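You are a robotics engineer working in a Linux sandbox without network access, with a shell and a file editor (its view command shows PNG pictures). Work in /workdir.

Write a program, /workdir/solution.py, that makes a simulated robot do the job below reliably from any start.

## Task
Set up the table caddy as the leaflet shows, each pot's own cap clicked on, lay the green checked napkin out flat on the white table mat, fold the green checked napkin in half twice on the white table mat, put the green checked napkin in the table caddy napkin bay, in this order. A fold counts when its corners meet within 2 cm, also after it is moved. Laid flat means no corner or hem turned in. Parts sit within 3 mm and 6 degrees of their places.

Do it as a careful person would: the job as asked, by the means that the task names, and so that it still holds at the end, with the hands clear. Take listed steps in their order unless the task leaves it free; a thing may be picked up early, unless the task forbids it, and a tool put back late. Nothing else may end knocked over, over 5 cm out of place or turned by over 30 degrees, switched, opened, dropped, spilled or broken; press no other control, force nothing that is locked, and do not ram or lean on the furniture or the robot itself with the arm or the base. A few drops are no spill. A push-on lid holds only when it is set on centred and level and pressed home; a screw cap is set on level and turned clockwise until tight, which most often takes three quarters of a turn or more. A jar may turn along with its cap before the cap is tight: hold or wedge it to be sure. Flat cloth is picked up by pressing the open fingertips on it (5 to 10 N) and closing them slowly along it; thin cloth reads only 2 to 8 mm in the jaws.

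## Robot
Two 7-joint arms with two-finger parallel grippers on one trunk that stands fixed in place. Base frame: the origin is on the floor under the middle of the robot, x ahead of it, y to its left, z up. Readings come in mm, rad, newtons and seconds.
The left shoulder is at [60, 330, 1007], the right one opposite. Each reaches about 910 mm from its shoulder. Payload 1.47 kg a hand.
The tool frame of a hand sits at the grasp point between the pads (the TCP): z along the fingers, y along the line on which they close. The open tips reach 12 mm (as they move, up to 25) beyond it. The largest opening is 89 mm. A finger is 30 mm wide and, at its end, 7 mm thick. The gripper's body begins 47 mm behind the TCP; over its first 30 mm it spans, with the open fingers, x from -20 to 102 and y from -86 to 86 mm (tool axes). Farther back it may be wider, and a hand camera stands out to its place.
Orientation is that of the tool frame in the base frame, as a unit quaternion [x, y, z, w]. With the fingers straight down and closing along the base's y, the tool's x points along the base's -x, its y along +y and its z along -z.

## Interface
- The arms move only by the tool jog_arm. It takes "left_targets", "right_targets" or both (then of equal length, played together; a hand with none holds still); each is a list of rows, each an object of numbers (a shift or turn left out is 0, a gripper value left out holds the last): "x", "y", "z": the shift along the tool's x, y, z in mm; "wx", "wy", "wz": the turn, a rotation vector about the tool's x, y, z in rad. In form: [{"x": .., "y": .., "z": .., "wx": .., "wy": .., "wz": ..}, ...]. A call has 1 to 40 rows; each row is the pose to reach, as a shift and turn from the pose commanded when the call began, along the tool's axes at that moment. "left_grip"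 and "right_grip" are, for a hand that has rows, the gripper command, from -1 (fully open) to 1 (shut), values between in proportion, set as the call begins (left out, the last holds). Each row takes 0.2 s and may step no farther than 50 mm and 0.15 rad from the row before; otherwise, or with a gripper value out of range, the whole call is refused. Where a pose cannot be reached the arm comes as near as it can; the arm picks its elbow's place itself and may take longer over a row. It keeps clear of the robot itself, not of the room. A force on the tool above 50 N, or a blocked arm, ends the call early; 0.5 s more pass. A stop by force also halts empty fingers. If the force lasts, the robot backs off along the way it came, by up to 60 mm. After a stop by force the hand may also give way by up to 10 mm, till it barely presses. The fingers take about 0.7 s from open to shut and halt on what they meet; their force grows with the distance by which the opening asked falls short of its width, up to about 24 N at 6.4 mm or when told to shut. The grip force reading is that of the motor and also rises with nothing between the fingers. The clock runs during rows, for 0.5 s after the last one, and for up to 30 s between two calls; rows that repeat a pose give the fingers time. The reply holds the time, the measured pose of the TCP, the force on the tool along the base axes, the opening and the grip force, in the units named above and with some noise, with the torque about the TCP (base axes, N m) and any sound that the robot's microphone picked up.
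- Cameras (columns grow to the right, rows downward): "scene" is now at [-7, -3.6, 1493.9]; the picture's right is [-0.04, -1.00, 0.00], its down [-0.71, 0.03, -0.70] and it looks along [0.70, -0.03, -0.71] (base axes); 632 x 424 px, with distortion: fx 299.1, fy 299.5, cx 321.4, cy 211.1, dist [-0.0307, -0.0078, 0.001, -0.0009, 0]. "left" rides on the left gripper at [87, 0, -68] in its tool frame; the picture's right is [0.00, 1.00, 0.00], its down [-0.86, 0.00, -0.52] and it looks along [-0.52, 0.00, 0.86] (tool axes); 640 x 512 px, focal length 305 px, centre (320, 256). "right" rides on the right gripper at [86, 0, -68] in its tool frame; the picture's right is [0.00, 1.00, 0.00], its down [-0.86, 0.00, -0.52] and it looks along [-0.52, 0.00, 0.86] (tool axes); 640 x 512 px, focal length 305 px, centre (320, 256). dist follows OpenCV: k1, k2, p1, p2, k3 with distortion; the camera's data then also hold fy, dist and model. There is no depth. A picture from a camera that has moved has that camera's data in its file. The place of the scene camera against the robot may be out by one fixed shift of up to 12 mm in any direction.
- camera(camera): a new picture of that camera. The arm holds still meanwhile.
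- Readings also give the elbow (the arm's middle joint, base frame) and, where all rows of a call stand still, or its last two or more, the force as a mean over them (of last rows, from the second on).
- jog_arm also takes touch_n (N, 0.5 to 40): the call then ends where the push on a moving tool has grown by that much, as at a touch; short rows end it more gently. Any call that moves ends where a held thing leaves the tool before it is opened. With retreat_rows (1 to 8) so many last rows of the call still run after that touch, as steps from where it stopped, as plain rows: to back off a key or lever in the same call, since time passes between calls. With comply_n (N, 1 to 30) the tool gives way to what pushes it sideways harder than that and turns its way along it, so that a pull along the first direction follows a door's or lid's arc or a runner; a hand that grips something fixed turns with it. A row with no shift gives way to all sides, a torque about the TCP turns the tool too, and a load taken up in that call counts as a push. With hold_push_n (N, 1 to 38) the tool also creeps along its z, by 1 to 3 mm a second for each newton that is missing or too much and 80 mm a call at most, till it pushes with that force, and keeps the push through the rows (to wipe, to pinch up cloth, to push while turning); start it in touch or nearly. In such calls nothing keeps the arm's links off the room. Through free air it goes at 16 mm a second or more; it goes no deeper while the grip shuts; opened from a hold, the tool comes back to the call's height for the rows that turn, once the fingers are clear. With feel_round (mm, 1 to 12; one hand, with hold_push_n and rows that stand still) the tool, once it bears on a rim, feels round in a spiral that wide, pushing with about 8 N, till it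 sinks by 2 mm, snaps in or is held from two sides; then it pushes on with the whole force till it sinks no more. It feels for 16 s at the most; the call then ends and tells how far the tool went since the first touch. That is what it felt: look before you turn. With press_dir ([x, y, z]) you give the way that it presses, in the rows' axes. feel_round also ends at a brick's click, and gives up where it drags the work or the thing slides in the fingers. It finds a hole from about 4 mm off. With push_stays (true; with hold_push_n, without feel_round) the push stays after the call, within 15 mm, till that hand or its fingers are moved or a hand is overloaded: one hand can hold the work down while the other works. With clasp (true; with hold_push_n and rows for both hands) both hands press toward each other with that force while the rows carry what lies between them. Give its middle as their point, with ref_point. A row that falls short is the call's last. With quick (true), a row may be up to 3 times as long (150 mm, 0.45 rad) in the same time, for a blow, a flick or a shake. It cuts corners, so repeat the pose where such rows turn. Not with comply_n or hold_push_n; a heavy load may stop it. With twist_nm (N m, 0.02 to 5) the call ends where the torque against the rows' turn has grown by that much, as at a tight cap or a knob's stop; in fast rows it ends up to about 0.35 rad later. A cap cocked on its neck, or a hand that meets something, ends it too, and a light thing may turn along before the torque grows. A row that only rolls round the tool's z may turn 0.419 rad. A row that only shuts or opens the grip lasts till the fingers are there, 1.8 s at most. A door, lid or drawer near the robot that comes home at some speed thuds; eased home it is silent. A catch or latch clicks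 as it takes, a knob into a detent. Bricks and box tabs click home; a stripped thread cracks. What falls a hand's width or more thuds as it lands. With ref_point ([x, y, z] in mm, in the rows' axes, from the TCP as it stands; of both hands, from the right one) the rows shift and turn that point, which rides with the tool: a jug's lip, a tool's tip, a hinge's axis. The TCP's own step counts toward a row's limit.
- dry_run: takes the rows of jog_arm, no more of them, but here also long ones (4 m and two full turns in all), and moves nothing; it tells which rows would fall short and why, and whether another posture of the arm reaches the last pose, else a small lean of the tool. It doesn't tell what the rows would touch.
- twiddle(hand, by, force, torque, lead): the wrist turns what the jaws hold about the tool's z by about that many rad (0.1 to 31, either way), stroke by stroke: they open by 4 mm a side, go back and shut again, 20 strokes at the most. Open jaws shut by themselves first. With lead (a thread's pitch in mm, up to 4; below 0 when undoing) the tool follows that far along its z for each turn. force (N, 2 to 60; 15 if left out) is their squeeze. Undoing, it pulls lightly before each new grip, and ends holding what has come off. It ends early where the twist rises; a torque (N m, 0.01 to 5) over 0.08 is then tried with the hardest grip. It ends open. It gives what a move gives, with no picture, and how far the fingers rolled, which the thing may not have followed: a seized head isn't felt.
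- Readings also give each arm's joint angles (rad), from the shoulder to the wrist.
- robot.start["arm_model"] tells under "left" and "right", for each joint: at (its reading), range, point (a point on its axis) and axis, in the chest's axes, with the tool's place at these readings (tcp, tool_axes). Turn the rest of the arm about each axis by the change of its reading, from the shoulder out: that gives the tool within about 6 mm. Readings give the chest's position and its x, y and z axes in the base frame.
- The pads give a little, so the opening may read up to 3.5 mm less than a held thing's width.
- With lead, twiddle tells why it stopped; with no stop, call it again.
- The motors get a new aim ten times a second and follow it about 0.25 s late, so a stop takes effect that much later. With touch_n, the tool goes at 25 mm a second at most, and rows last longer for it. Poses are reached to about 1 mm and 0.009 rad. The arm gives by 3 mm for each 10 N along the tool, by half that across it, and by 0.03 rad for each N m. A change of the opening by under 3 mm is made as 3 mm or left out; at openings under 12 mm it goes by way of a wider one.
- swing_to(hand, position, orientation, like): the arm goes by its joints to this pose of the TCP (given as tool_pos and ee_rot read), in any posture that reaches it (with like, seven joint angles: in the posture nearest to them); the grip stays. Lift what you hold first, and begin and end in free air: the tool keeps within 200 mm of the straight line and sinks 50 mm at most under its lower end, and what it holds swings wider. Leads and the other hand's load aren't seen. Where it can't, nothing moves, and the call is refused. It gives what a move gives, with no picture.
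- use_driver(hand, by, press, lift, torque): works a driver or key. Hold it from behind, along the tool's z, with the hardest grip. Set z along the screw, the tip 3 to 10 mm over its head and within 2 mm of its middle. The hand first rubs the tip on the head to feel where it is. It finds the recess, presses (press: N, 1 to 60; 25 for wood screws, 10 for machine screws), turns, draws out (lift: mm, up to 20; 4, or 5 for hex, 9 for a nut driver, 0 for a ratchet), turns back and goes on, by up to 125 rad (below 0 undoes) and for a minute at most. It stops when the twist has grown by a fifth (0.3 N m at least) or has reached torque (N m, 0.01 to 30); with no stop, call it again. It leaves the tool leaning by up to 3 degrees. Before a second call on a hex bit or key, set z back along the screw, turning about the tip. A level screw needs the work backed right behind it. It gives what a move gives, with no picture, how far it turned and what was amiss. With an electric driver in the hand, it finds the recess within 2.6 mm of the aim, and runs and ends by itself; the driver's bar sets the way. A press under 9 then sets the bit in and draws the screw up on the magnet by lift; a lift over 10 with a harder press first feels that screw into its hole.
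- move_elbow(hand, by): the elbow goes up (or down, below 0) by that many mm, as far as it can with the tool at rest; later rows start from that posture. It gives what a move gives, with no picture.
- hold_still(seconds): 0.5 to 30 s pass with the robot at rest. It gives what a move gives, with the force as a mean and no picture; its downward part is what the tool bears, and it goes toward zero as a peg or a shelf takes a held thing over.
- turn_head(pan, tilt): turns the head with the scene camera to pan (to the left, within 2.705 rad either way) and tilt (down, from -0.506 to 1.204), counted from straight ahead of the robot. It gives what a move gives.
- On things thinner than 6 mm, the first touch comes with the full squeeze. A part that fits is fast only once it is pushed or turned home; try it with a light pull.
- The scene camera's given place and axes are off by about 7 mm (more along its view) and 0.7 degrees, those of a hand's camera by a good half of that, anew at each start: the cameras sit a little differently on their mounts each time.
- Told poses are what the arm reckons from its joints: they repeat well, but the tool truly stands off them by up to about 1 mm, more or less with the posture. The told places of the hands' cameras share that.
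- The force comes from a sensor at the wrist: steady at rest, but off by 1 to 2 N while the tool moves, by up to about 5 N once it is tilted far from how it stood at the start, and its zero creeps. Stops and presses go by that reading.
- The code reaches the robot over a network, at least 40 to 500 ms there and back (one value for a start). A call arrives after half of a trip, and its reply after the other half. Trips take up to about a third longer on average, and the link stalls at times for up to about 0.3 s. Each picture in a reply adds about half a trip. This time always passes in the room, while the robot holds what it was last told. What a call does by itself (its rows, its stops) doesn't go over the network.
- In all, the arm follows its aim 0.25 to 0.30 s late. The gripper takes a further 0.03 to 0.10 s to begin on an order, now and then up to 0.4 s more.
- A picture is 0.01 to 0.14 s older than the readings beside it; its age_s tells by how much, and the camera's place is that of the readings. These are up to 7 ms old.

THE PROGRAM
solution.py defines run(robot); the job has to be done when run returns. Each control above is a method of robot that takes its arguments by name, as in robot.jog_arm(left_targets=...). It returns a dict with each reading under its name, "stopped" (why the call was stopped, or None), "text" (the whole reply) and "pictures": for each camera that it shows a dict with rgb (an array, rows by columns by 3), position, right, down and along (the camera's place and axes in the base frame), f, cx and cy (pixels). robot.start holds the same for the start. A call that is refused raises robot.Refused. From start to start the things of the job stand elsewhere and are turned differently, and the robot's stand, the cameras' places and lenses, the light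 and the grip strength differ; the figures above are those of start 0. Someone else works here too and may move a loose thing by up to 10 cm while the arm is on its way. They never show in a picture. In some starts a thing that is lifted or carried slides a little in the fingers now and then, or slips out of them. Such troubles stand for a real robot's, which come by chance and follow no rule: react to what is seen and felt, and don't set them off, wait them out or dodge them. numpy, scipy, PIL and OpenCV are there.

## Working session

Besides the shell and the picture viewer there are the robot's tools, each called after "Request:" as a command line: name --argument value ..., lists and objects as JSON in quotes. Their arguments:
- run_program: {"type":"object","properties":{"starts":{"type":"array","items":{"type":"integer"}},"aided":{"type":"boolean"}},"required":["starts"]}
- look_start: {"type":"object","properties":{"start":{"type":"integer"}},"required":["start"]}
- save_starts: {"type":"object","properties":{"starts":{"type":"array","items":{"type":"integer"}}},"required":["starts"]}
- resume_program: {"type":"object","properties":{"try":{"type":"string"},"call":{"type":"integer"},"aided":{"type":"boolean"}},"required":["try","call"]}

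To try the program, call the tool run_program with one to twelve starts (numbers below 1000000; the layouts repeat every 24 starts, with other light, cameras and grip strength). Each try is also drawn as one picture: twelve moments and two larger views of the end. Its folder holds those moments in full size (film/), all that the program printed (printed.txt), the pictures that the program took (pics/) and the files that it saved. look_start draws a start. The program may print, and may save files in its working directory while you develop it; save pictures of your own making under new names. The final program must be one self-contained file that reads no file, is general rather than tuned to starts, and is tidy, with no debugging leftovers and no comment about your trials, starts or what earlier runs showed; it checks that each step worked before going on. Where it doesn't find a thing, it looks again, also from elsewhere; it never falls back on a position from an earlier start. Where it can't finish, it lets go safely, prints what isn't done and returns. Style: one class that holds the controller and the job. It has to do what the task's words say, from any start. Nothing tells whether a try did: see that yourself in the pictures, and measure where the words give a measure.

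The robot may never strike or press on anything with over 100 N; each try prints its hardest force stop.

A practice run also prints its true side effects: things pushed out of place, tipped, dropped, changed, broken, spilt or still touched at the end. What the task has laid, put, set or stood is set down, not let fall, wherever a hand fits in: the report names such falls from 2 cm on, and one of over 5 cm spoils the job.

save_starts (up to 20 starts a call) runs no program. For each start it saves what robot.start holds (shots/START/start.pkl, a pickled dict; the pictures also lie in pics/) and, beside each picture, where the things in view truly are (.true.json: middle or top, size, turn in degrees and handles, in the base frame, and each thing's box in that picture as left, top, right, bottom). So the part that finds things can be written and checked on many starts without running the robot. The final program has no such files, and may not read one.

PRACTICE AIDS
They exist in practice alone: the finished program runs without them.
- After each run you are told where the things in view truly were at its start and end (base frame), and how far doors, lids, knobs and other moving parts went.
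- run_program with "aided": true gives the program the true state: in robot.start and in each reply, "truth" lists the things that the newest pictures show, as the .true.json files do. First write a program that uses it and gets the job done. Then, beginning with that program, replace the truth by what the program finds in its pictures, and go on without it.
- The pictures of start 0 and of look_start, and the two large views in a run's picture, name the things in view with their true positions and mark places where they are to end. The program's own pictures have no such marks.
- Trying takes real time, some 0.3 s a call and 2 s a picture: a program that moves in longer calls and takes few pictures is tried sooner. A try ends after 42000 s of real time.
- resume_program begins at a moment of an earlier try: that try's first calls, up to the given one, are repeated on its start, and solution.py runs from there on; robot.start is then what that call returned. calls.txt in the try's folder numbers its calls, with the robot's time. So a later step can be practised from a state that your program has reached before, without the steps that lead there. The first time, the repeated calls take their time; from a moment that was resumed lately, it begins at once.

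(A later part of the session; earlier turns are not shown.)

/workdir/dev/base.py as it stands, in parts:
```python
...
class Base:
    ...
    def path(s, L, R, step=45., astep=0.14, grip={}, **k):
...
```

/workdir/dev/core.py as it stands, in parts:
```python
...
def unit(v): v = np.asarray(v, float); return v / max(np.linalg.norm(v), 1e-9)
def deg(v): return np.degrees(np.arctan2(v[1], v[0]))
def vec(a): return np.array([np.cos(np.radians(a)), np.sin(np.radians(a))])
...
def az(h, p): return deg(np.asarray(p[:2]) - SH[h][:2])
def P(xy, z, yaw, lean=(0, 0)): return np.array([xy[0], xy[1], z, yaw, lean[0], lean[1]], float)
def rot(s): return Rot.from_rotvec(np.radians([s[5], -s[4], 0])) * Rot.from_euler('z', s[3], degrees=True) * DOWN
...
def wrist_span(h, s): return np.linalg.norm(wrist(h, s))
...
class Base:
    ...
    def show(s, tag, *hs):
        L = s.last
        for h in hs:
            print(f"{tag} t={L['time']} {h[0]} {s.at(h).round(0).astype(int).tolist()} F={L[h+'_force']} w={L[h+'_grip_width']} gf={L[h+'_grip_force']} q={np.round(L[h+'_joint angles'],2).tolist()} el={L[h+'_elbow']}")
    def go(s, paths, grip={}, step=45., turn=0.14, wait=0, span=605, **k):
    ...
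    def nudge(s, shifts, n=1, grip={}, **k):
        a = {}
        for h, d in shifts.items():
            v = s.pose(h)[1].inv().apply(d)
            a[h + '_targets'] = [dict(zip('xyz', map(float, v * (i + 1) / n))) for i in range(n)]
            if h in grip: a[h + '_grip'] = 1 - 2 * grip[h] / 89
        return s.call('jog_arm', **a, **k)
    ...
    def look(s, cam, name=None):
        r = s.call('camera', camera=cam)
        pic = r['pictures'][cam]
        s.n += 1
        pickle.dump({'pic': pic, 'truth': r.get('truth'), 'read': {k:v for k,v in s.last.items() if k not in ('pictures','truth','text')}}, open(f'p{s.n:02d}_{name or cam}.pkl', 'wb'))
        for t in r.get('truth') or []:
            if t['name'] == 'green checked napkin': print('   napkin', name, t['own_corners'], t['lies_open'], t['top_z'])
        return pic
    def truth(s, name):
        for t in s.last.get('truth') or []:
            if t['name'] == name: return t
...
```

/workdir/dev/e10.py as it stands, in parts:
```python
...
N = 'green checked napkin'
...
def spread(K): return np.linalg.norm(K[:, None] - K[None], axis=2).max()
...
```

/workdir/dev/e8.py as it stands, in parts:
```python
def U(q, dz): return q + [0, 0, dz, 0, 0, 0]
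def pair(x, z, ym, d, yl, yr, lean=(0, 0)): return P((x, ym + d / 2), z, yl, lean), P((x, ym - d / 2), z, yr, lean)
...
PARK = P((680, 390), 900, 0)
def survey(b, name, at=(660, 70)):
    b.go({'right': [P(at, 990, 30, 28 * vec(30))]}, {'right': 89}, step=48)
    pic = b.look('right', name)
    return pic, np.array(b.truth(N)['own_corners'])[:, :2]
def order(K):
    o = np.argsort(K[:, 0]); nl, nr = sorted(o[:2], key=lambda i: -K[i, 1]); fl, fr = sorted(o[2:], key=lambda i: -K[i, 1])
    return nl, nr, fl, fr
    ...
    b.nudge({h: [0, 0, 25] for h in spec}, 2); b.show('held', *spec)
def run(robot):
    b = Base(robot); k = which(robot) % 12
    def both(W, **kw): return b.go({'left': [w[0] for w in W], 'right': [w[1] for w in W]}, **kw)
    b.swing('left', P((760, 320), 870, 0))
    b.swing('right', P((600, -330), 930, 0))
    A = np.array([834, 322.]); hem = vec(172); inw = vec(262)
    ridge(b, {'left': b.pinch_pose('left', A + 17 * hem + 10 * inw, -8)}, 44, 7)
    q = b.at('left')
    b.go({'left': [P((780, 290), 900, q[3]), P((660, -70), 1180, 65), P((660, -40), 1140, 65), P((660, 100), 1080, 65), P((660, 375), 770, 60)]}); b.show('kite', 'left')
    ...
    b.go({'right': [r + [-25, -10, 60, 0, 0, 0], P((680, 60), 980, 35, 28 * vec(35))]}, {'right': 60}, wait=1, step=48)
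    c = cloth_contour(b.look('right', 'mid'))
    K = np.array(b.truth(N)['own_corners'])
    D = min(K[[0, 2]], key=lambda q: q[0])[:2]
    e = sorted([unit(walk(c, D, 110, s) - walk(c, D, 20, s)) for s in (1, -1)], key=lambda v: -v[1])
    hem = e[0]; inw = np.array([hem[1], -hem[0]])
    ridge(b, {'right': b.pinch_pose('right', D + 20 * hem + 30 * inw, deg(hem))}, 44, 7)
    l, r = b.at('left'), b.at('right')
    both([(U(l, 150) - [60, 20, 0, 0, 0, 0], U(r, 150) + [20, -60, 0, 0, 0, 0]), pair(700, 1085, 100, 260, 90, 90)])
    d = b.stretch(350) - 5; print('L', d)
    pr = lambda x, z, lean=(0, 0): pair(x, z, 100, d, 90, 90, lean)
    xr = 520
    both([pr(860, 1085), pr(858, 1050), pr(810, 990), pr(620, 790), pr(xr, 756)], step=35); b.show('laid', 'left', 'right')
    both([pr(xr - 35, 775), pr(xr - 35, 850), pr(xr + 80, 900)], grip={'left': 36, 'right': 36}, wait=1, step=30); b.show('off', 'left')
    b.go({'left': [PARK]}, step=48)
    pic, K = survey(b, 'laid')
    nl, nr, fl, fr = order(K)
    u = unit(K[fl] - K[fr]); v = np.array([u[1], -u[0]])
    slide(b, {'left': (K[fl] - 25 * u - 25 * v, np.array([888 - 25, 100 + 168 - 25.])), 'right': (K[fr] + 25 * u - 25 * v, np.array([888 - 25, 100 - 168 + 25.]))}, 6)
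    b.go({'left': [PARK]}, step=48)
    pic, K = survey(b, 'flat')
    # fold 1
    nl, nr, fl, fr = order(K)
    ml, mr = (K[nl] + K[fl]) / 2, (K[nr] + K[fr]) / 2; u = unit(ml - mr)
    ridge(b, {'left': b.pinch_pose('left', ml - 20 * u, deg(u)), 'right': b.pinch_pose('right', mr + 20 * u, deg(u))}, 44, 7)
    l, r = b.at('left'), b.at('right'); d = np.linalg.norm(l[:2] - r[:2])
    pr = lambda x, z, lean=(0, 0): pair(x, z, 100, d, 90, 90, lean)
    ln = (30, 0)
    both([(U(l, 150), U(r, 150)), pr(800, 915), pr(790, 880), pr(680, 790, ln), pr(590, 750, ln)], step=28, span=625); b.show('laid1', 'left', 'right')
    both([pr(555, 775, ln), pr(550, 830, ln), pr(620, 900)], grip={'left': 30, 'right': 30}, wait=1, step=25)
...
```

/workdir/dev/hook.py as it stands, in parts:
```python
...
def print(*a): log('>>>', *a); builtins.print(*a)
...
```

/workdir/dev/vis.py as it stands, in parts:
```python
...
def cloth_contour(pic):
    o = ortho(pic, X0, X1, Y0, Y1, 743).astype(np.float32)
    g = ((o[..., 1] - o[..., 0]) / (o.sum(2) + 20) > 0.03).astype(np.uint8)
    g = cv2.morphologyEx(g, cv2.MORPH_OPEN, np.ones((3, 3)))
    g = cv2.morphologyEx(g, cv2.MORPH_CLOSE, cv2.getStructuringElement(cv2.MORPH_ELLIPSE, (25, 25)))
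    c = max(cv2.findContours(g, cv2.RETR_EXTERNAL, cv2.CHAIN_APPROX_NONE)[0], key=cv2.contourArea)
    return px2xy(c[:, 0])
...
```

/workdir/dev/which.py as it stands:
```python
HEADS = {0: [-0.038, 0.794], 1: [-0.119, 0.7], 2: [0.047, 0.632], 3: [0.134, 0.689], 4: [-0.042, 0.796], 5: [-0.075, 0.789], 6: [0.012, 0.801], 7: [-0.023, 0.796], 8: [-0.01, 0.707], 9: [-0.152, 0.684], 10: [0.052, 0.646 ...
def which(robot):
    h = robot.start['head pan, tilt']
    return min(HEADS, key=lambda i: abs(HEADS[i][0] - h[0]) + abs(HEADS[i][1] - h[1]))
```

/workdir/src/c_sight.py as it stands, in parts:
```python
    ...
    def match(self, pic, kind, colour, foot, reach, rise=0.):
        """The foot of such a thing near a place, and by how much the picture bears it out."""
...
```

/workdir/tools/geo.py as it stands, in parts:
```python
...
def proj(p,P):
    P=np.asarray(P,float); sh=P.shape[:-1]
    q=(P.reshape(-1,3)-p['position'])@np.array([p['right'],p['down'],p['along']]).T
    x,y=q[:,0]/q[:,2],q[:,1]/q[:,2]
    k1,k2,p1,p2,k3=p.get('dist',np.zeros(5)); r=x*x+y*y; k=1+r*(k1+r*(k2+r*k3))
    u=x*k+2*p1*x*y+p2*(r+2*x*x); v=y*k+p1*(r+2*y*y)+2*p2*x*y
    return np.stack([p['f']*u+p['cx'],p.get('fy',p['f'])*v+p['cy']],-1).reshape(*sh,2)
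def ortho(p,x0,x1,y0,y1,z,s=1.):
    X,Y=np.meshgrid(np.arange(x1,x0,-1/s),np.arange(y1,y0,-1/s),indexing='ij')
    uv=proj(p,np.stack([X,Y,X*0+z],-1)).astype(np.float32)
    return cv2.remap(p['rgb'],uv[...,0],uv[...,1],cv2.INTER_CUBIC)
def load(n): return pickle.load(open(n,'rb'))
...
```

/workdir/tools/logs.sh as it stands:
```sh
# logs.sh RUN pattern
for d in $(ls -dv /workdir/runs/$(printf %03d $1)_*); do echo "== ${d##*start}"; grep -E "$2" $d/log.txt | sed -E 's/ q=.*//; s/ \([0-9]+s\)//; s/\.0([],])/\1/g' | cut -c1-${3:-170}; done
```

```bash
cd /workdir; cat > tools/story.py <<'E'
import sys,glob,re,ast,numpy as np
run=int(sys.argv[1]); frm=sys.argv[2]
for d in sorted(glob.glob(f'/workdir/runs/{run:03d}_*'),key=lambda d:int(re.findall(r'\d+',d)[-1])):
    out=[]; on=False
    for l in open(d+'/log.txt'):
        m=re.match(r'\s+napkin (\S+) (\[\[.*\]\]) (\S+) (\S+)',l)
        if m and m[1]==frm: on=True
        if not on: continue
        if m:
            K=np.array(ast.literal_eval(m[2])); D=np.linalg.norm(K[:,None]-K[None],axis=2)
            pr=min(max(D[0,1],D[2,3]),max(D[0,3],D[1,2]))
            out.append(f"[{m[1]} {pr:.0f}/{D.max():.0f}"+(f" h{float(m[4])-740:.0f}]" if not m[1].startswith(('hang','laid')) else ']'))
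        elif l.startswith(('TRY2','TAKE','RELEASE')): out.append(('\n   ' if l[0]=='T' else '')+re.sub(r' edge \[.*','',l.strip()).replace('RELEASE ','R'))
        elif l.startswith(('shut','held','hang')): out.append(l[0].upper()+l[1]+re.search(r'w=(\S+)',l)[1])
        elif l.startswith('   !') or 'Error' in l: out.append(l.strip()[:50])
    print(d.split('start')[-1],' '.join(out))
E
python3 tools/story.py 18 fold1
```

```text
0 [fold1 7/335 h16] 
   TRY2 64 10 together Sh4.8 Sh2.9 He2.9 He2.9 [undone2 9/334 h17] 
   TRY2 88 10 together Sh11.5 Sh12.7 He11.5 He12.7 Ha1.9 Ha12.5 [hang2 20/123] R0 [laid2 56/138] [fold2 54/139 h32]
1 [fold1 13/334 h17] 
   TRY2 64 17 together Sh6.8 Sh11.2 He2.7 He11.2 [undone2 10/329 h14] 
   TRY2 50 18 together Sh4.4 Sh6.8 He2.0 He2.7 [undone2 8/329 h12] 
   TRY2 88 10 together Sh5.1 Sh5.1 He5.1 He2.7 Ha4.8 Ha2.7 [hang2 19/31] R1 [laid2 16/21] [fold2 15/21 h20] 
   TAKE sym 36 8 20 Sh3.1 He3.1 Ha3.1 [hang3 47/79] R2 [again 58/77 h49]
2 [fold1 254/295 h50] 
   TRY2 88 10 together Sh3.2 Sh0.0 ! stopped in row 2 (right hand): the held thing le He3.2 He0.0 [undone2 252/293 h40] 
   TRY2 64 10 together Sh3.2 Sh0.0 ! stopped in row 2 (right hand): the held thing le He2.5 He0.0 [undone2 255/288 h37] 
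   TRY2 50 18 together Sh2.5 Sh2.8 He2.5 He1.2 ! stopped in row 3 (right hand): the held thing le Ha2.5 Ha0.0 [hang2 239/272] R2 [laid2 199/210] [fold2 201/210 h59]
3 [fold1 64/365 h28] 
   TRY2 50 18 together Sh3.2 Sh1.9 He2.9 He1.6 [undone2 61/352 h19] 
   TRY2 64 17 together Sh4.0 Sh2.9 He3.2 He1.9 Ha3.2 Ha1.9 [hang2 32/42] R0 [laid2 22/33] [fold2 21/26 h52] 
   TAKE stay 26 10 10 Sh1.9 He1.9 [undone 21/28 h36] 
   TAKE sym 56 6 12 Sh3.5 He3.5 Ha3.5 [hang3 49/77] R2 [again 42/76 h42]
4 [fold1 5/334 h15] 
   TRY2 64 10 together Sh4.1 Sh3.6 He3.6 He2.7 Ha3.2 Ha2.7 [hang2 39/45] R1 [laid2 26/32] [fold2 24/31 h27] 
   TAKE sym 56 6 12 Sh4.8 He2.4 [undone 31/37 h33] 
   TAKE edge 25 0 6 [slid 30/39 h33] Sh1.5 He1.5 Ha1.5 [hang3 60/62] R0 [again 106/168 h65]
5 [fold1 5/335 h16] 
   TRY2 64 17 together Sh6.3 Sh5.2 He6.1 He2.7 Ha5.7 Ha2.7 [hang2 52/65] R2 [laid2 43/46] [fold2 43/46 h29] 
   TAKE sym 56 6 12 Sh3.1 He3.1 Ha3.1 [hang3 48/54] R0 [again 38/64 h26]
6 [fold1 8/335 h16] 
   TRY2 88 10 serial Sh4.8 Sh2.8 He2.8 He2.8 [undone2 9/306 h21] 
   TRY2 64 10 serial Sh11.2 Sh3.2 He9.2 He2.8 Ha2.4 Ha2.8 [hang2 81/105] R0 [laid2 78/93] [fold2 79/95 h38]
7 [fold1 54/355 h17] 
   TRY2 50 18 serial Sh2.1 Sh2.7 He2.1 He2.7 [undone2 69/343 h23] 
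   TRY2 64 17 serial Sh4.5 Sh3.6 He3.3 He3.3 Ha3.3 Ha3.3 [hang2 32/51] R1 [laid2 29/48] [fold2 29/48 h28] 
   TAKE edge 25 0 6 [slid 36/64 h22] Sh2.1 He2.1 Ha2.1 [hang3 40/62] R2 [again 25/40 h42] 
   TAKE stay 38 10 10 Sh6.0 He2.4 [undone 31/42 h38] 
   TAKE sym 76 6 12 Sh7.2 He6.9 Ha6.3 [hang3 50/59] R1 [again 35/47 h40] 
   TAKE sym 36 8 20 Sh2.7 He2.1 [undone 46/49 h56] 
   TAKE stay 26 10 10 Sh6.3 He2.4 [undone 66/72 h47]
8 [fold1 6/335 h14] 
   TRY2 64 10 serial Sh12.8 Sh4.3 He12.5 He4.3 Ha2.0 Ha4.3 [hang2 32/75] R2 [laid2 30/80] [fold2 30/80 h23]
9 [fold1 4/336 h15] 
   TRY2 64 17 serial Sh6.0 Sh4.4 He5.6 He4.4 Ha5.6 Ha4.4 [hang2 42/61] R0 [laid2 25/38] [fold2 29/41 h32] 
   TAKE stay 38 10 10 Sh8.0 He2.8 Ha2.8 [hang3 43/47] R1 [again 26/40 h37] 
   TAKE sym 76 6 12 Sh6.4 He4.0 Ha4.0 [hang3 34/73] R2 [again 23/39 h39] 
   TAKE sym 36 8 20 Sh2.0 He2.0 [undone 37/45 h34] 
   TAKE stay 26 10 10 Sh2.8 He2.0 [undone 47/50 h47] 
   TAKE sym 56 6 12 Sh6.8 He3.2 Ha3.2 [hang3 87/185] R2 [again 44/112 h46]
10 [fold1 3/336 h17] 
   TRY2 88 10 serial Sh4.4 Sh2.8 He3.9 He2.8 Ha3.9 Ha2.8 [hang2 11/37] R1 [laid2 35/39] [fold2 35/39 h24] 
   TAKE sym 76 6 12 Sh11.5 He11.5 Ha9.9 [hang3 12/22] R2 [again 33/36 h35] 
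   TAKE sym 36 8 20 Sh4.4 He4.4 Ha4.4 [hang3 26/59] R0 [again 47/71 h31]
11 [fold1 264/294 h45] 
   TRY2 50 18 serial Sh4.2 Sh0.0 He2.7 He0.0 [undone2 246/275 h43] 
   TRY2 64 17 serial Sh3.0 ! stopped in row 1 (right hand): the force on the  Sh0.0 He3.0 He0.0 [undone2 242/278 h39] 
   TRY2 64 10 serial Sh4.2 Sh0.0 He2.7 He0.0 Ha2.7 Ha0.0 [hang2 89/151] R2 [laid2 99/186] [fold2 99/186 h45]
```

```bash
cd /workdir; python3 tools/multi.py 18 6 0.85 520,850,-80,230 fold2; cp view/a.png view/b.png; python3 tools/multi.py 18_2_3_7_11 4 0.8 500,940,-140,340 flat fold1; python3 - <<'E'
import cv2,numpy as np
a=cv2.imread('/workdir/view/b.png'); b=cv2.imread('/workdir/view/a.png'); w=max(a.shape[1],b.shape[1])
p=lambda i:np.pad(i,((0,0),(0,w-i.shape[1]),(0,0)))
cv2.imwrite('/workdir/view/a.png',np.vstack([p(a),p(b)]))
E
```

```text
(no output)
```

View /workdir/view/a.png

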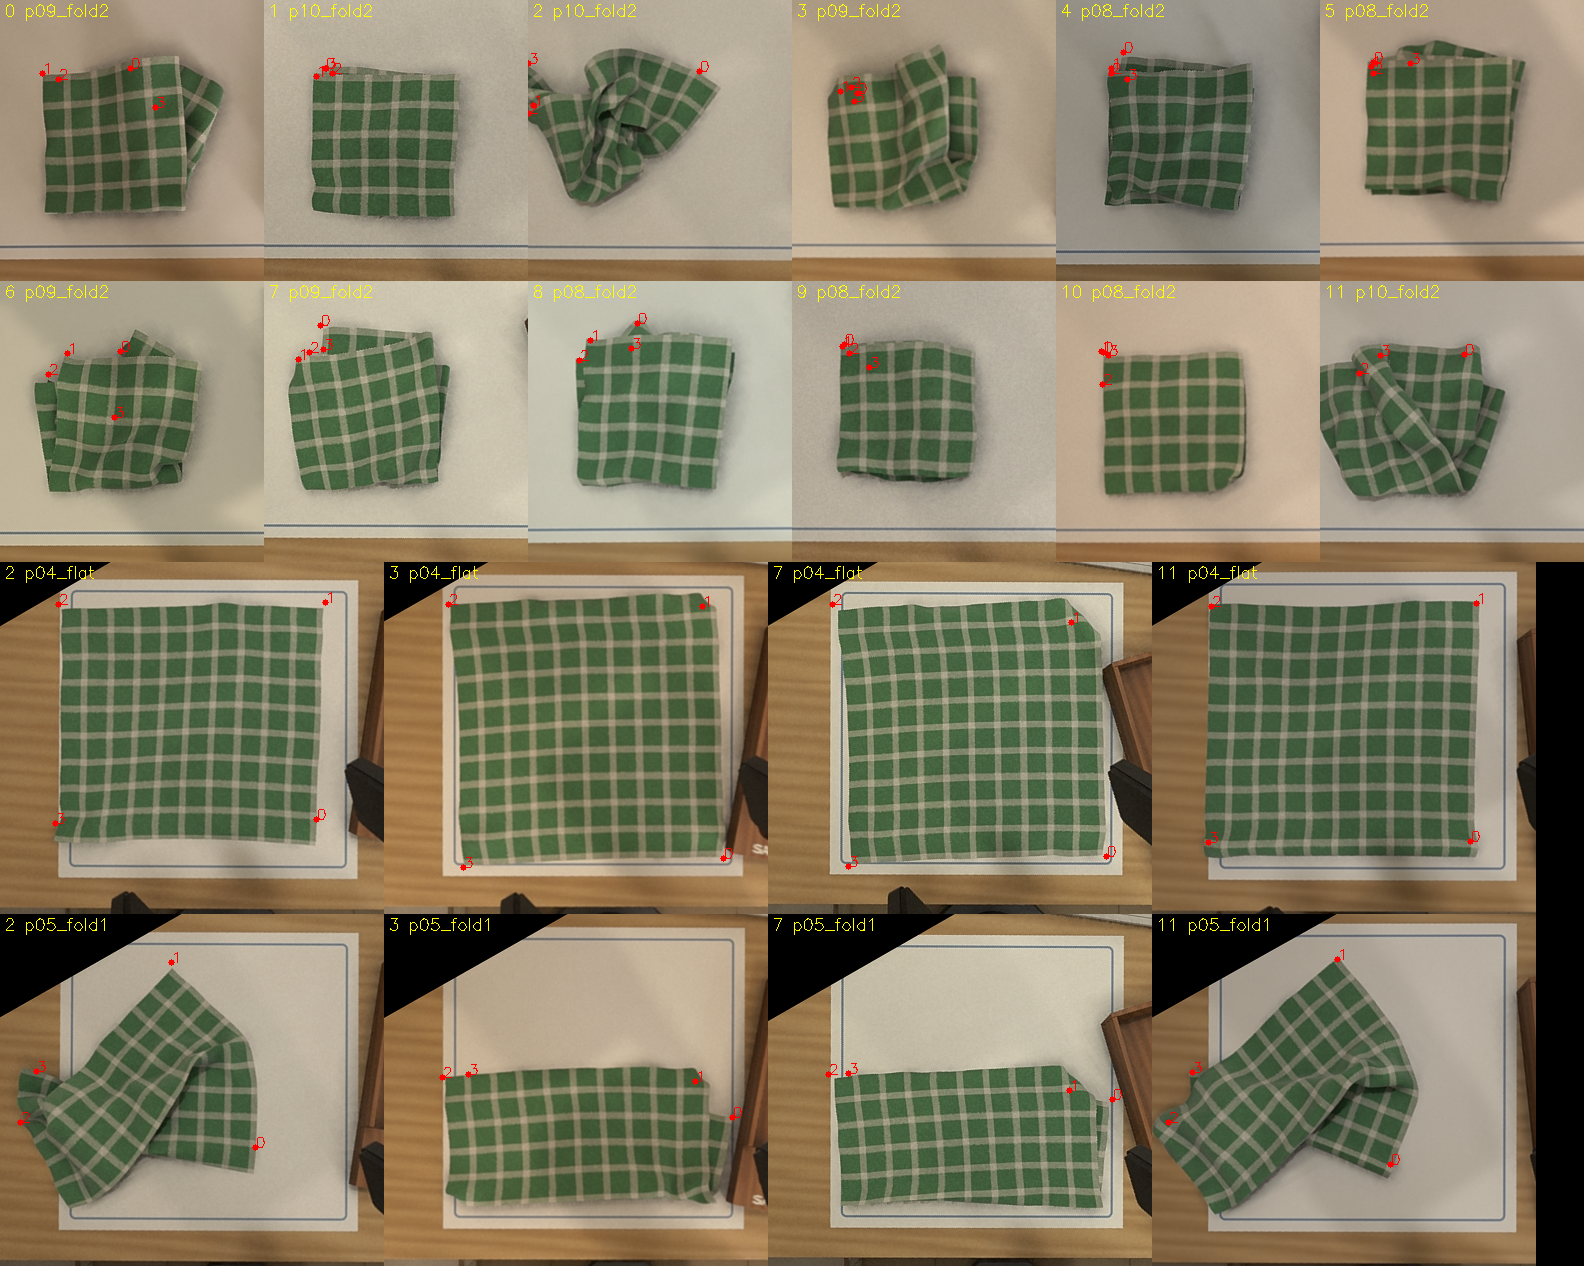

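```bash
cd /workdir; for k in 4 7; do grep -B1 -A14 "TAKE edge" runs/018_start$k/log.txt | sed -E 's/ gf=.*//; s/\.0([],])/\1/g' | cut -c1-150 | grep -v RELEASE | head -9; done; for k in 0 6 8 9; do grep "napkin fold2" runs/018_start$k/log.txt | sed -E 's/\.0([],])/\1/g'; done; python3 - <<'E'
import cv2,pickle,glob,numpy as np
ims=[]
for d in ('018_start4','018_start7'):
    for n,b in (('slid',(120,60,520,360)),('hang3',(200,90,400,240))):
        f=sorted(glob.glob(f'/workdir/runs/{d}/p*_{n}.pkl'))
        im=pickle.load(open(f[0],'rb'))['pic']['rgb'][b[1]:b[3],b[0]:b[2],::-1]
        ims.append(cv2.resize(im,(480,360),interpolation=cv2.INTER_CUBIC))
f=sorted(glob.glob('/workdir/runs/016_start4/p02*.pkl')); ims.append(cv2.resize(pickle.load(open(f[0],'rb'))['pic']['rgb'][:480,:,::-1],(480,360)))
ims.append(cv2.resize(cv2.imread('/workdir/runs/018_start7/film.png')[-520:,:700],(480,360)))
cv2.imwrite('/workdir/view/a.png',np.vstack([np.hstack(ims[:3]),np.hstack(ims[3:])]))
E
ls runs/018_start7/film | head -20 | tr '\n' ' '
```

```text
   napkin undone [[792, 152, 741], [767, 169, 746], [758, 165, 741], [755, 150, 742]] 0.26 773.0
TAKE edge 25 0 6 edge [603.  88.] 0 len 165 spread 37
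slid t=201.9 r [513, 90, 743, 0, 1, 0] F=[2.3, -0.2, 6.5] w=0.0
   napkin slid [[670, 149, 741], [645, 166, 745], [634, 162, 741], [631, 146, 742]] 0.26 773.0
at t=209.8 r [496, 76, 747, 90, 55, 0] F=[0.2, -0.2, 0.3] w=40.0
shut t=211.3 r [496, 76, 747, 90, 55, 0] F=[-1.6, -0.4, 1.1] w=1.5
held t=212.5 r [496, 76, 772, 90, 55, 0] F=[-0.1, -0.1, -0.3] w=1.5
hang3 t=215.4 r [615, 77, 935, 90, 2, 1] F=[-0.2, 0, -0.5] w=1.5
   napkin hang3 [[643, 126, 751], [628, 130, 741], [584, 124, 771], [609, 78, 741]] 0.12 944.0
   napkin fold2 [[798, 163, 746], [758, 189, 741], [766, 177, 741], [769, 160, 742]] 0.29 768.0
TAKE edge 25 0 6 edge [604. 111.] -2 len 167 spread 48
slid t=215.6 r [513, 111, 742, 0, 1, 1] F=[1.8, -0.3, 6.4] w=0.0
   napkin slid [[681, 166, 747], [640, 215, 741], [649, 180, 741], [652, 163, 742]] 0.31 762.0
at t=222.5 r [498, 101, 747, 90, 55, 0] F=[0.6, 0.7, 0.4] w=39.6
shut t=223.8 r [499, 101, 749, 90, 56, 0] F=[0.5, 0.4, 3.2] w=2.1
held t=224.8 r [498, 101, 772, 90, 55, 0] F=[0.5, 0.6, 0.3] w=2.1
hang3 t=227.6 r [618, 97, 935, 90, 4, 3] F=[0.1, -0.1, 0.3] w=2.1
   napkin hang3 [[625, 157, 745], [586, 147, 779], [574, 142, 777], [603, 151, 778]] 0.09 947.0
   napkin fold2 [[769, 77, 741], [764, 180, 741], [756, 161, 741], [724, 47, 741]] 0.29 772.0
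   napkin fold2 [[767, 88, 751], [765, 151, 751], [740, 173, 741], [689, 95, 741]] 0.24 778.0
   napkin fold2 [[800, 101, 741], [780, 156, 741], [757, 169, 741], [771, 108, 741]] 0.27 763.0
   napkin fold2 [[775, 168, 742], [773, 171, 741], [765, 162, 741], [748, 139, 740]] 0.22 772.0
00_0s.png 01_22s.png 02_48s.png 03_70s.png 04_95s.png 05_114s.png 06_149s.png 07_181s.png 08_210s.png 09_242s.png 10_296s.png 11_329s.png 
```

View /workdir/view/a.png

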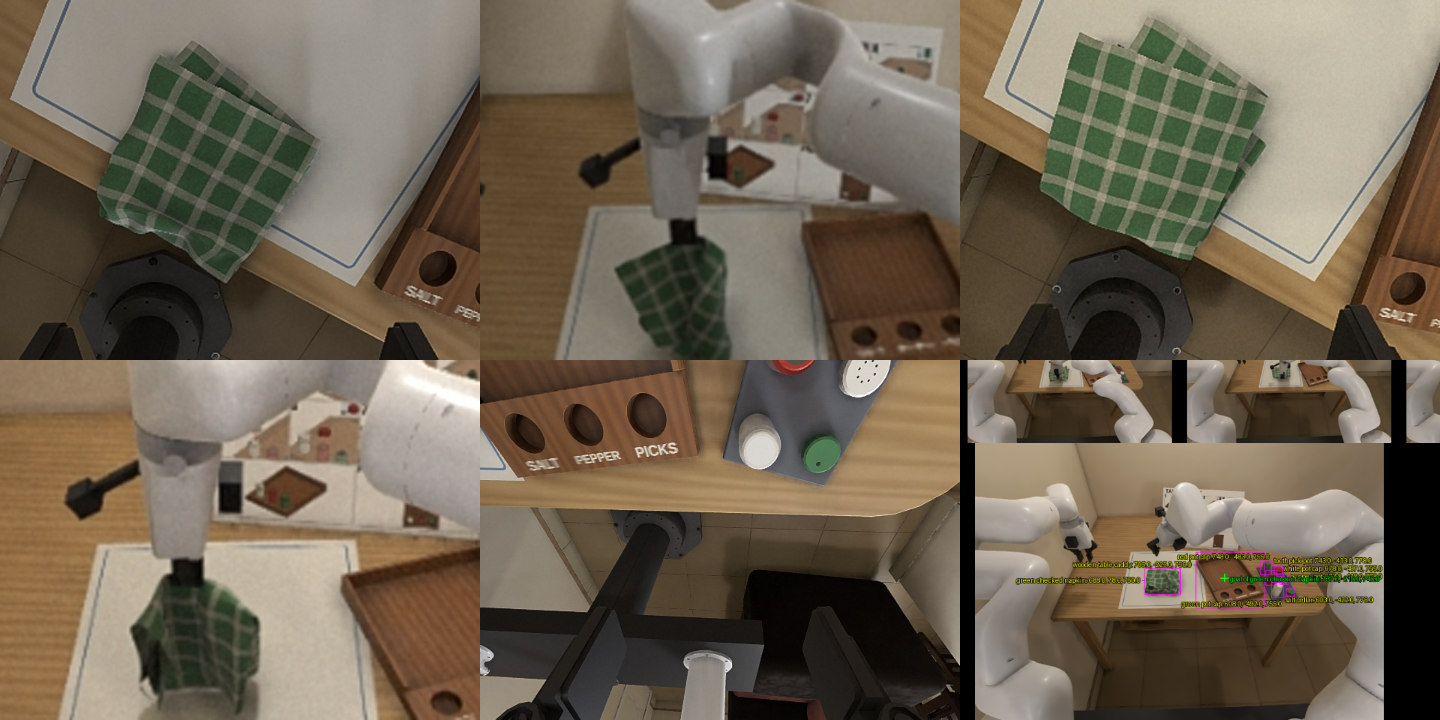

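```bash
cd /workdir
python3 - <<'E'
import sys,glob,pickle,cv2,numpy as np
sys.path.insert(0,'/workdir/tools')
from geo import *
from scipy.spatial.transform import Rotation as Rot
for d in sorted(glob.glob('runs/017_*')):
    m=pickle.load(open(sorted(glob.glob(d+'/p*.pkl'))[-1],'rb'))['mount']; out=[]
    for f in sorted(glob.glob(d+'/p0[13]*.pkl')):
        p=dict(pickle.load(open(f,'rb'))['pic']); ax=np.array([p['right'],p['down'],p['along']]); p['position']=np.array(p['position'])+m[:3]@ax
        p['right'],p['down'],p['along']=Rot.from_rotvec(m[3:]/300).as_matrix()@ax
        for y in (-480,-380,-250):
            o=ortho(p,470,540,y-15,y+15,740,2).astype(float).sum(2).mean(1); g=np.abs(np.diff(o)); out.append(540-(np.argmax(g)+.5)/2)
    print(d,out)
im=cv2.imread('start0/pics/000_scene.png'); cv2.imwrite('view/a.png',cv2.resize(im[200:400,60:460],None,fx=2.5,fy=2.5,interpolation=cv2.INTER_CUBIC))
p=pickle.load(open('shots/0/start.pkl','rb'))['pictures']['scene']
for z in (740,715,700,660): print(z,((proj(p,np.array([505,0,z]))-[60,200])*2.5).round())
E
```

```text
runs/017_start16 [np.float64(505.25), np.float64(505.75), np.float64(505.75), np.float64(475.25), np.float64(505.25), np.float64(505.75)]
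runs/017_start4 [np.float64(506.25), np.float64(506.25), np.float64(506.25), np.float64(539.75), np.float64(506.25), np.float64(505.75)]
runs/017_start7 [np.float64(506.75), np.float64(506.75), np.float64(506.75), np.float64(470.75), np.float64(506.75), np.float64(506.75)]
740 [634. 165.]
715 [634. 176.]
700 [635. 183.]
660 [635. 201.]
```

View /workdir/view/a.png

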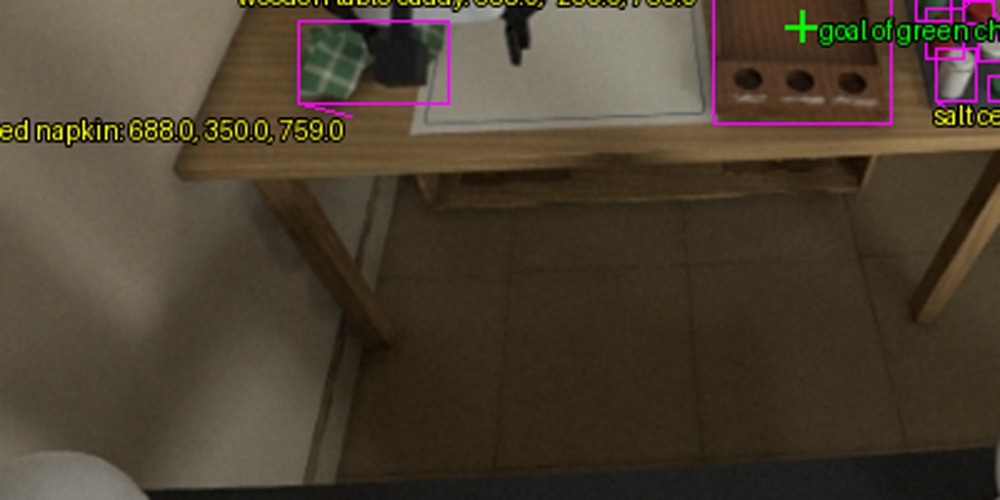

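```bash
cd /workdir; python3 - <<'E'
s=open('dev/e8.py').read()
head=s[:s.index('    # fold 1')]
head=head.replace("pair(x, z, 100, d, 90, 90, lean)\n    xr = 520","pair(x, z, 125, d, 90, 90, lean)\n    xr = 497").replace("pair(700, 1085, 100, 260, 90, 90)","pair(700, 1085, 125, 260, 90, 90)")
head=head.replace("both([pr(xr - 35, 775), pr(xr - 35, 850), pr(xr + 80, 900)]","both([pr(xr - 30, 765), pr(xr - 25, 830), pr(xr + 100, 900)]")
head=head.replace("def run(robot):",'''EDGE = 505.; L = 333.
YAW = {'left': 90, 'right': -90}
def dip(q): M = rot(q).as_matrix(); return 15 * abs(M[2, 0]) + 7 * abs(M[2, 1])
def drag(b, paths, force=6, step=14):
    """paths: hand -> poses (z ignored)"""
    for h, W in paths.items():
        for q in W: q[2] = 741 + dip(q)
    b.go({h: [U(W[0], 85), U(W[0], 14)] for h, W in paths.items()}, {h: 0 for h in paths}, step=48, span=640)
    for h in paths: b.nudge({h: [0, 0, -30]}, touch_n=3)
    b.nudge({h: [0, 0, 0] for h in paths}, 2, hold_push_n=force)
    dz = {h: b.at(h)[2] - W[0][2] for h, W in paths.items()}
    b.go({h: [U(q, dz[h]) for q in W[1:]] for h, W in paths.items()}, step=step, span=645, hold_push_n=force); b.show('slid', *paths)
    b.nudge({h: [0, 0, 80] for h in paths}, 2)
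def reach_lean(h, p, way, z=745, span=612):
    return next((t for t in range(0, 60) if wrist_span(h, P(p, z, 0, t * way)) < span), 60)
def to_edge(b, K, over, ym):
    nl, nr, fl, fr = K; u = unit(fl + fr - nl - nr); v = np.array([-u[1], u[0]]); half = (nl - nr) @ v / 2 - 22; m = (nl + nr) / 2 + (over + 12) * u
    a = deg(u); spec = {}
    for h, s in (('left', 1), ('right', -1)):
        p0, p1 = m + s * half * v, np.array([EDGE + 12, ym + s * half]); ln = reach_lean(h, p0, vec(0)) * vec(0)
        spec[h] = [P(p0, 0, YAW[h] + a, ln), P(p1, 0, YAW[h])]
    drag(b, spec)
def face(b, ys, lean, w, low=708):
    c, f = np.array([np.cos(np.radians(lean)), np.sin(np.radians(lean))]), np.array([np.sin(np.radians(lean)), -np.cos(np.radians(lean))])
    def at(h, x, z): T = np.array([x, z]) + w / 2 * c + (13 * (w / 89) ** 2 - 1) * f; return P((T[0], ys[h]), T[1], YAW[h], (lean, 0))
    b.go({h: [P((540, ys[h]), 850, YAW[h], (20, 0)), at(h, 452, 765), at(h, 452, low), at(h, EDGE - 7, low), at(h, EDGE - 7, 733)] for h in ys}, {h: w for h in ys}, step=30, span=640); b.show('under', *ys)
    b.nudge({h: [0, 0, 0] for h in ys}, 1, {h: 0 for h in ys}); b.show('shut', *ys)
def fold(b, K, lean, w, zf, ow, name):
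    nl, nr, fl, fr = K; inset = 17
    over = {'left': EDGE + L - fl[0], 'right': EDGE + L - fr[0]}; print('OVER', over)
    face(b, {'left': nl[1] - inset, 'right': nr[1] + inset}, lean, w)
    b.look('scene', 'held' + name)
    ends = {'left': fl - [over['left'] - 7, inset], 'right': fr - [over['right'] - 7, -inset]}
    le = max(reach_lean(h, p + [15, 0], vec(0), zf, 622) for h, p in ends.items()); paths = {}
    for h, e in ends.items():
        q = b.at(h); m = (q[:2] + e) / 2; R = (e - q[:2]) / 2; W = []
        for t in np.radians(np.arange(15, 181, 15)):
            r = 1 - 0.22 * np.sin(t); s = min(t / 1.9, 1)
            W.append(P(m - R * r * np.cos(t), q[2] + (zf - q[2]) * t / np.pi + np.linalg.norm(R) * r * np.sin(t), YAW[h], (lean + (le - lean) * s, 0)))
        paths[h] = W
    b.go(paths, step=25, span=640); b.show('over', 'left', 'right')
    b.look('scene', 'laid' + name)
    b.go({h: [W[-1] + [12, 0, 14, 0, 0, 0], W[-1] + [12, 0, 50, 0, 0, 0], W[-1] + [-30, 0, 110, 0, 0, 0]] for h, W in paths.items()}, {h: ow for h in paths}, wait=1, step=20, span=640)
    b.go({'left': [PARK]}, step=48)
def quad(pic):
    c = cloth_contour(pic).astype(np.float32); box = cv2.boxPoints(cv2.minAreaRect(c)); return box[list(order(box))].astype(float)
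def run(robot):''')
tail='''    lean, w, over = ((65, 54, 30), (75, 60, 30), (60, 54, 38), (70, 56, 38))[k % 4]; zf, ow = ((760, 40), (752, 22), (765, 54))[k % 3]
    print('TRY2', lean, w, over, zf, ow)
    to_edge(b, K[list(order(K))], over, 100)
    b.go({'left': [PARK]}, step=48)
    pic, K = survey(b, 'edge1', (600, 70))
    fold(b, K[list(order(K))], lean, w, zf, ow, '1')
    pic, K = survey(b, 'fold1')
    o = np.argsort(K[:, 1]); fr, fl = K[o[:2]].mean(0), K[o[2:]].mean(0); v = unit(fl - fr); u = np.array([v[1], -v[0]])
    pl, pr = fl - 25 * u - 25 * v, fr - 138 * u + (over + 12) * v
    m0, hv = (pl + pr) / 2, (pl - pr) / 2; phi = -deg(v); yc = 90
    turned = lambda a: Rot.from_euler('z', a, degrees=True).apply([*hv, 0])[:2]
    m1 = np.array([EDGE + 12 + turned(phi)[0], yc]); spec = {'left': [], 'right': []}
    for t in np.linspace(0, 1, 11):
        m = m0 + (m1 - m0) * t + [0, 40 * np.sin(np.pi * t ** 0.7)]; a, c = m + turned(phi * t), m - turned(phi * t)
        spec['left'].append(P(a, 0, 45 + phi * t, 20 * vec(-12))); spec['right'].append(P(c, 0, 90 + phi * t, (15 + 20 * t) * vec(az('right', c))))
    drag(b, spec, step=16)
    r = b.at('right'); b.go({'right': [P((560, -30), 880, 0, 25 * vec(30))]}, step=48)
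    b.go({'left': [PARK]}, step=48)
    pic, K = survey(b, 'turned', (600, 60))
    def strip(K):
        o = np.argsort(K[:, 0]); nr, fr = K[o[:2]].mean(0), K[o[2:]].mean(0); u = unit(fr - nr); v = np.array([-u[1], u[0]])
        nr = fr - L * u
        return np.array([nr + 162 * v, nr, fr + 162 * v, fr])
    Q = strip(K)
    if np.abs(Q[:2, 0] - (EDGE - over)).max() > 7:
        to_edge(b, Q, over, yc); b.go({'left': [PARK]}, step=48)
        pic, K = survey(b, 'edge2', (600, 60)); Q = strip(K)
    fold(b, Q, lean, w, zf, ow, '2')
    pic, K = survey(b, 'fold2', (640, 60))
    far = K.mean(0); o3 = over + 8
    p = far + [-160 + o3 + 12, 75]
    drag(b, {'right': [P(p, 0, -90, reach_lean('right', p, vec(0)) * vec(0)), P((EDGE + 12, 60), 0, -90)]})
    pic, K = survey(b, 'edge3', (560, 30))
    face(b, {'right': K.mean(0)[1] + 75}, lean, w + 6, 704)
    r = b.at('right')
    b.go({'right': [P(r[:2] + [45, 0], 830, -90, (lean / 2, 0)), P(r[:2] + [110, 0], 925, -90)]}, step=25, span=635)
    b.show('hang3', 'right'); b.look('scene', 'hang3')
    bay = b.truth('table caddy napkin bay') or [t for t in robot.start['truth'] if 'bay' in t['name']][0]
    a = bay['yaw'] + 90; o = np.array(bay['top'][:2]); s = vec(a + 90); e = -80 + o3 - 7
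    b.go({'right': [P(o + 150 * s, 935, a), P(o + 110 * s, 905, a), P(o + 30 * s, 825, a, 20 * s), P(o + e * s, 762, a, 28 * s)]}, step=25, span=635); b.show('laid3', 'right')
    b.look('scene', 'laid3')
    b.go({'right': [P(o + (e - 20) * s, 795, a, 28 * s), P(o + (e - 25) * s, 880, a, 28 * s)]}, {'right': 30}, wait=1, step=25, span=635)
    b.go({'right': [P(o - [60, 0], 980, 0, (28, 0))]}, {'right': 89}, step=48)
    b.look('right', 'end')
_run = run
def run(robot):
    try: _run(robot)
    except Exception:
        import traceback; print(traceback.format_exc())
'''
open('dev/e11.py','w').write(head+tail)
E
cat dev/core.py dev/vis.py dev/which.py dev/e11.py > solution.py
python3 - <<'E'
import pickle,glob,os
D=pickle.load(open(glob.glob('/workdir/runs/012_start7/p04*.pkl')[0],'rb'))
for n,K in dict(edge1=[[478,-66],[808,-66],[808,266],[478,266]],fold1=[[808,-66],[808,-66],[808,266],[808,266]],turned=[[488,10],[488,10],[818,7],[818,7]],edge2=[[478,7],[478,7],[808,7],[808,7]],fold2=[[808,7]]*4,edge3=[[630,-15]]*4).items():
    [t for t in D['truth'] if t['name']=='green checked napkin'][0]['own_corners']=[k+[741] for k in K]; pickle.dump(D,open(f'/tmp/{n}.pkl','wb'))
E
D=runs/012_start7; for k in 1 2; do out=$(python3 tools/mock.py $k $D/p0{1,2,3,4}*.pkl /tmp/{edge1,edge1,edge1,fold1,turned,edge2,edge2,edge2,fold2,edge3}.pkl); echo $out; awk '/TRY2/{f=1} f' ${out##* }/log.txt | grep -v napkin | sed -E 's/ F=.*//; s/ t=[0-9.]+//' | tr '\n' ';'; done
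```

```text
ok 87 calls 198.9 s /tmp/tmp95jwspzd
TRY2 75 60 30 752 22;slid l [517, 240, 746, 90, 0, 0];slid r [517, -40, 746, -90, 0, 0];OVER {'left': 30.0, 'right': 30.0};under l [511, 249, 761, 90, 75, 0];under r [511, -49, 761, -90, 75, 0];shut l [511, 249, 761, 90, 75, 0];shut r [511, -49, 761, -90, 75, 0];over l [785, 249, 752, 90, 24, 0];over r [785, -49, 752, -90, 24, 0];slid l [782, 33, 752, -45, 20, -4];slid r [517, 147, 755, 0, 24, 25];slid l [517, 149, 746, 90, 0, 0];slid r [517, 31, 746, -90, 0, 0];OVER {'left': 30.0, 'right': 30.0};under l [511, 152, 761, 90, 75, 0];under r [511, 24, 761, -90, 75, 0];shut l [511, 152, 761, 90, 75, 0];shut r [511, 24, 761, -90, 75, 0];over l [785, 152, 752, 90, 35, 0];over r [785, 24, 752, -90, 35, 0];slid r [517, 60, 746, -90, 0, 0];under r [512, 60, 763, -90, 75, 0];shut r [512, 60, 763, -90, 75, 0];hang3 r [622, 60, 925, -90, 0, 0];laid3 r [753, -262, 762, 16, -3, 27];ok 86 calls 196.2 s /tmp/tmp3hlkyofn
TRY2 60 54 38 765 54;slid l [517, 240, 746, 90, 0, 0];slid r [517, -40, 746, -90, 0, 0];OVER {'left': 30.0, 'right': 30.0};under l [515, 249, 754, 90, 60, 0];under r [515, -49, 754, -90, 60, 0];shut l [515, 249, 754, 90, 60, 0];shut r [515, -49, 754, -90, 60, 0];over l [785, 249, 765, 90, 24, 0];over r [785, -49, 765, -90, 24, 0];slid l [774, 33, 752, -45, 20, -4];slid r [517, 146, 755, 0, 24, 25];slid l [517, 149, 746, 90, 0, 0];slid r [517, 31, 746, -90, 0, 0];OVER {'left': 30.0, 'right': 30.0};under l [515, 152, 754, 90, 60, 0];under r [515, 24, 754, -90, 60, 0];shut l [515, 152, 754, 90, 60, 0];shut r [515, 24, 754, -90, 60, 0];over l [785, 152, 765, 90, 35, 0];over r [785, 24, 765, -90, 35, 0];slid r [517, 60, 746, -90, 0, 0];under r [517, 60, 757, -90, 60, 0];shut r [517, 60, 757, -90, 60, 0];hang3 r [627, 60, 925,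 -90, 1, 1];laid3 r [750, -254, 762, 16, -4, 27];
```

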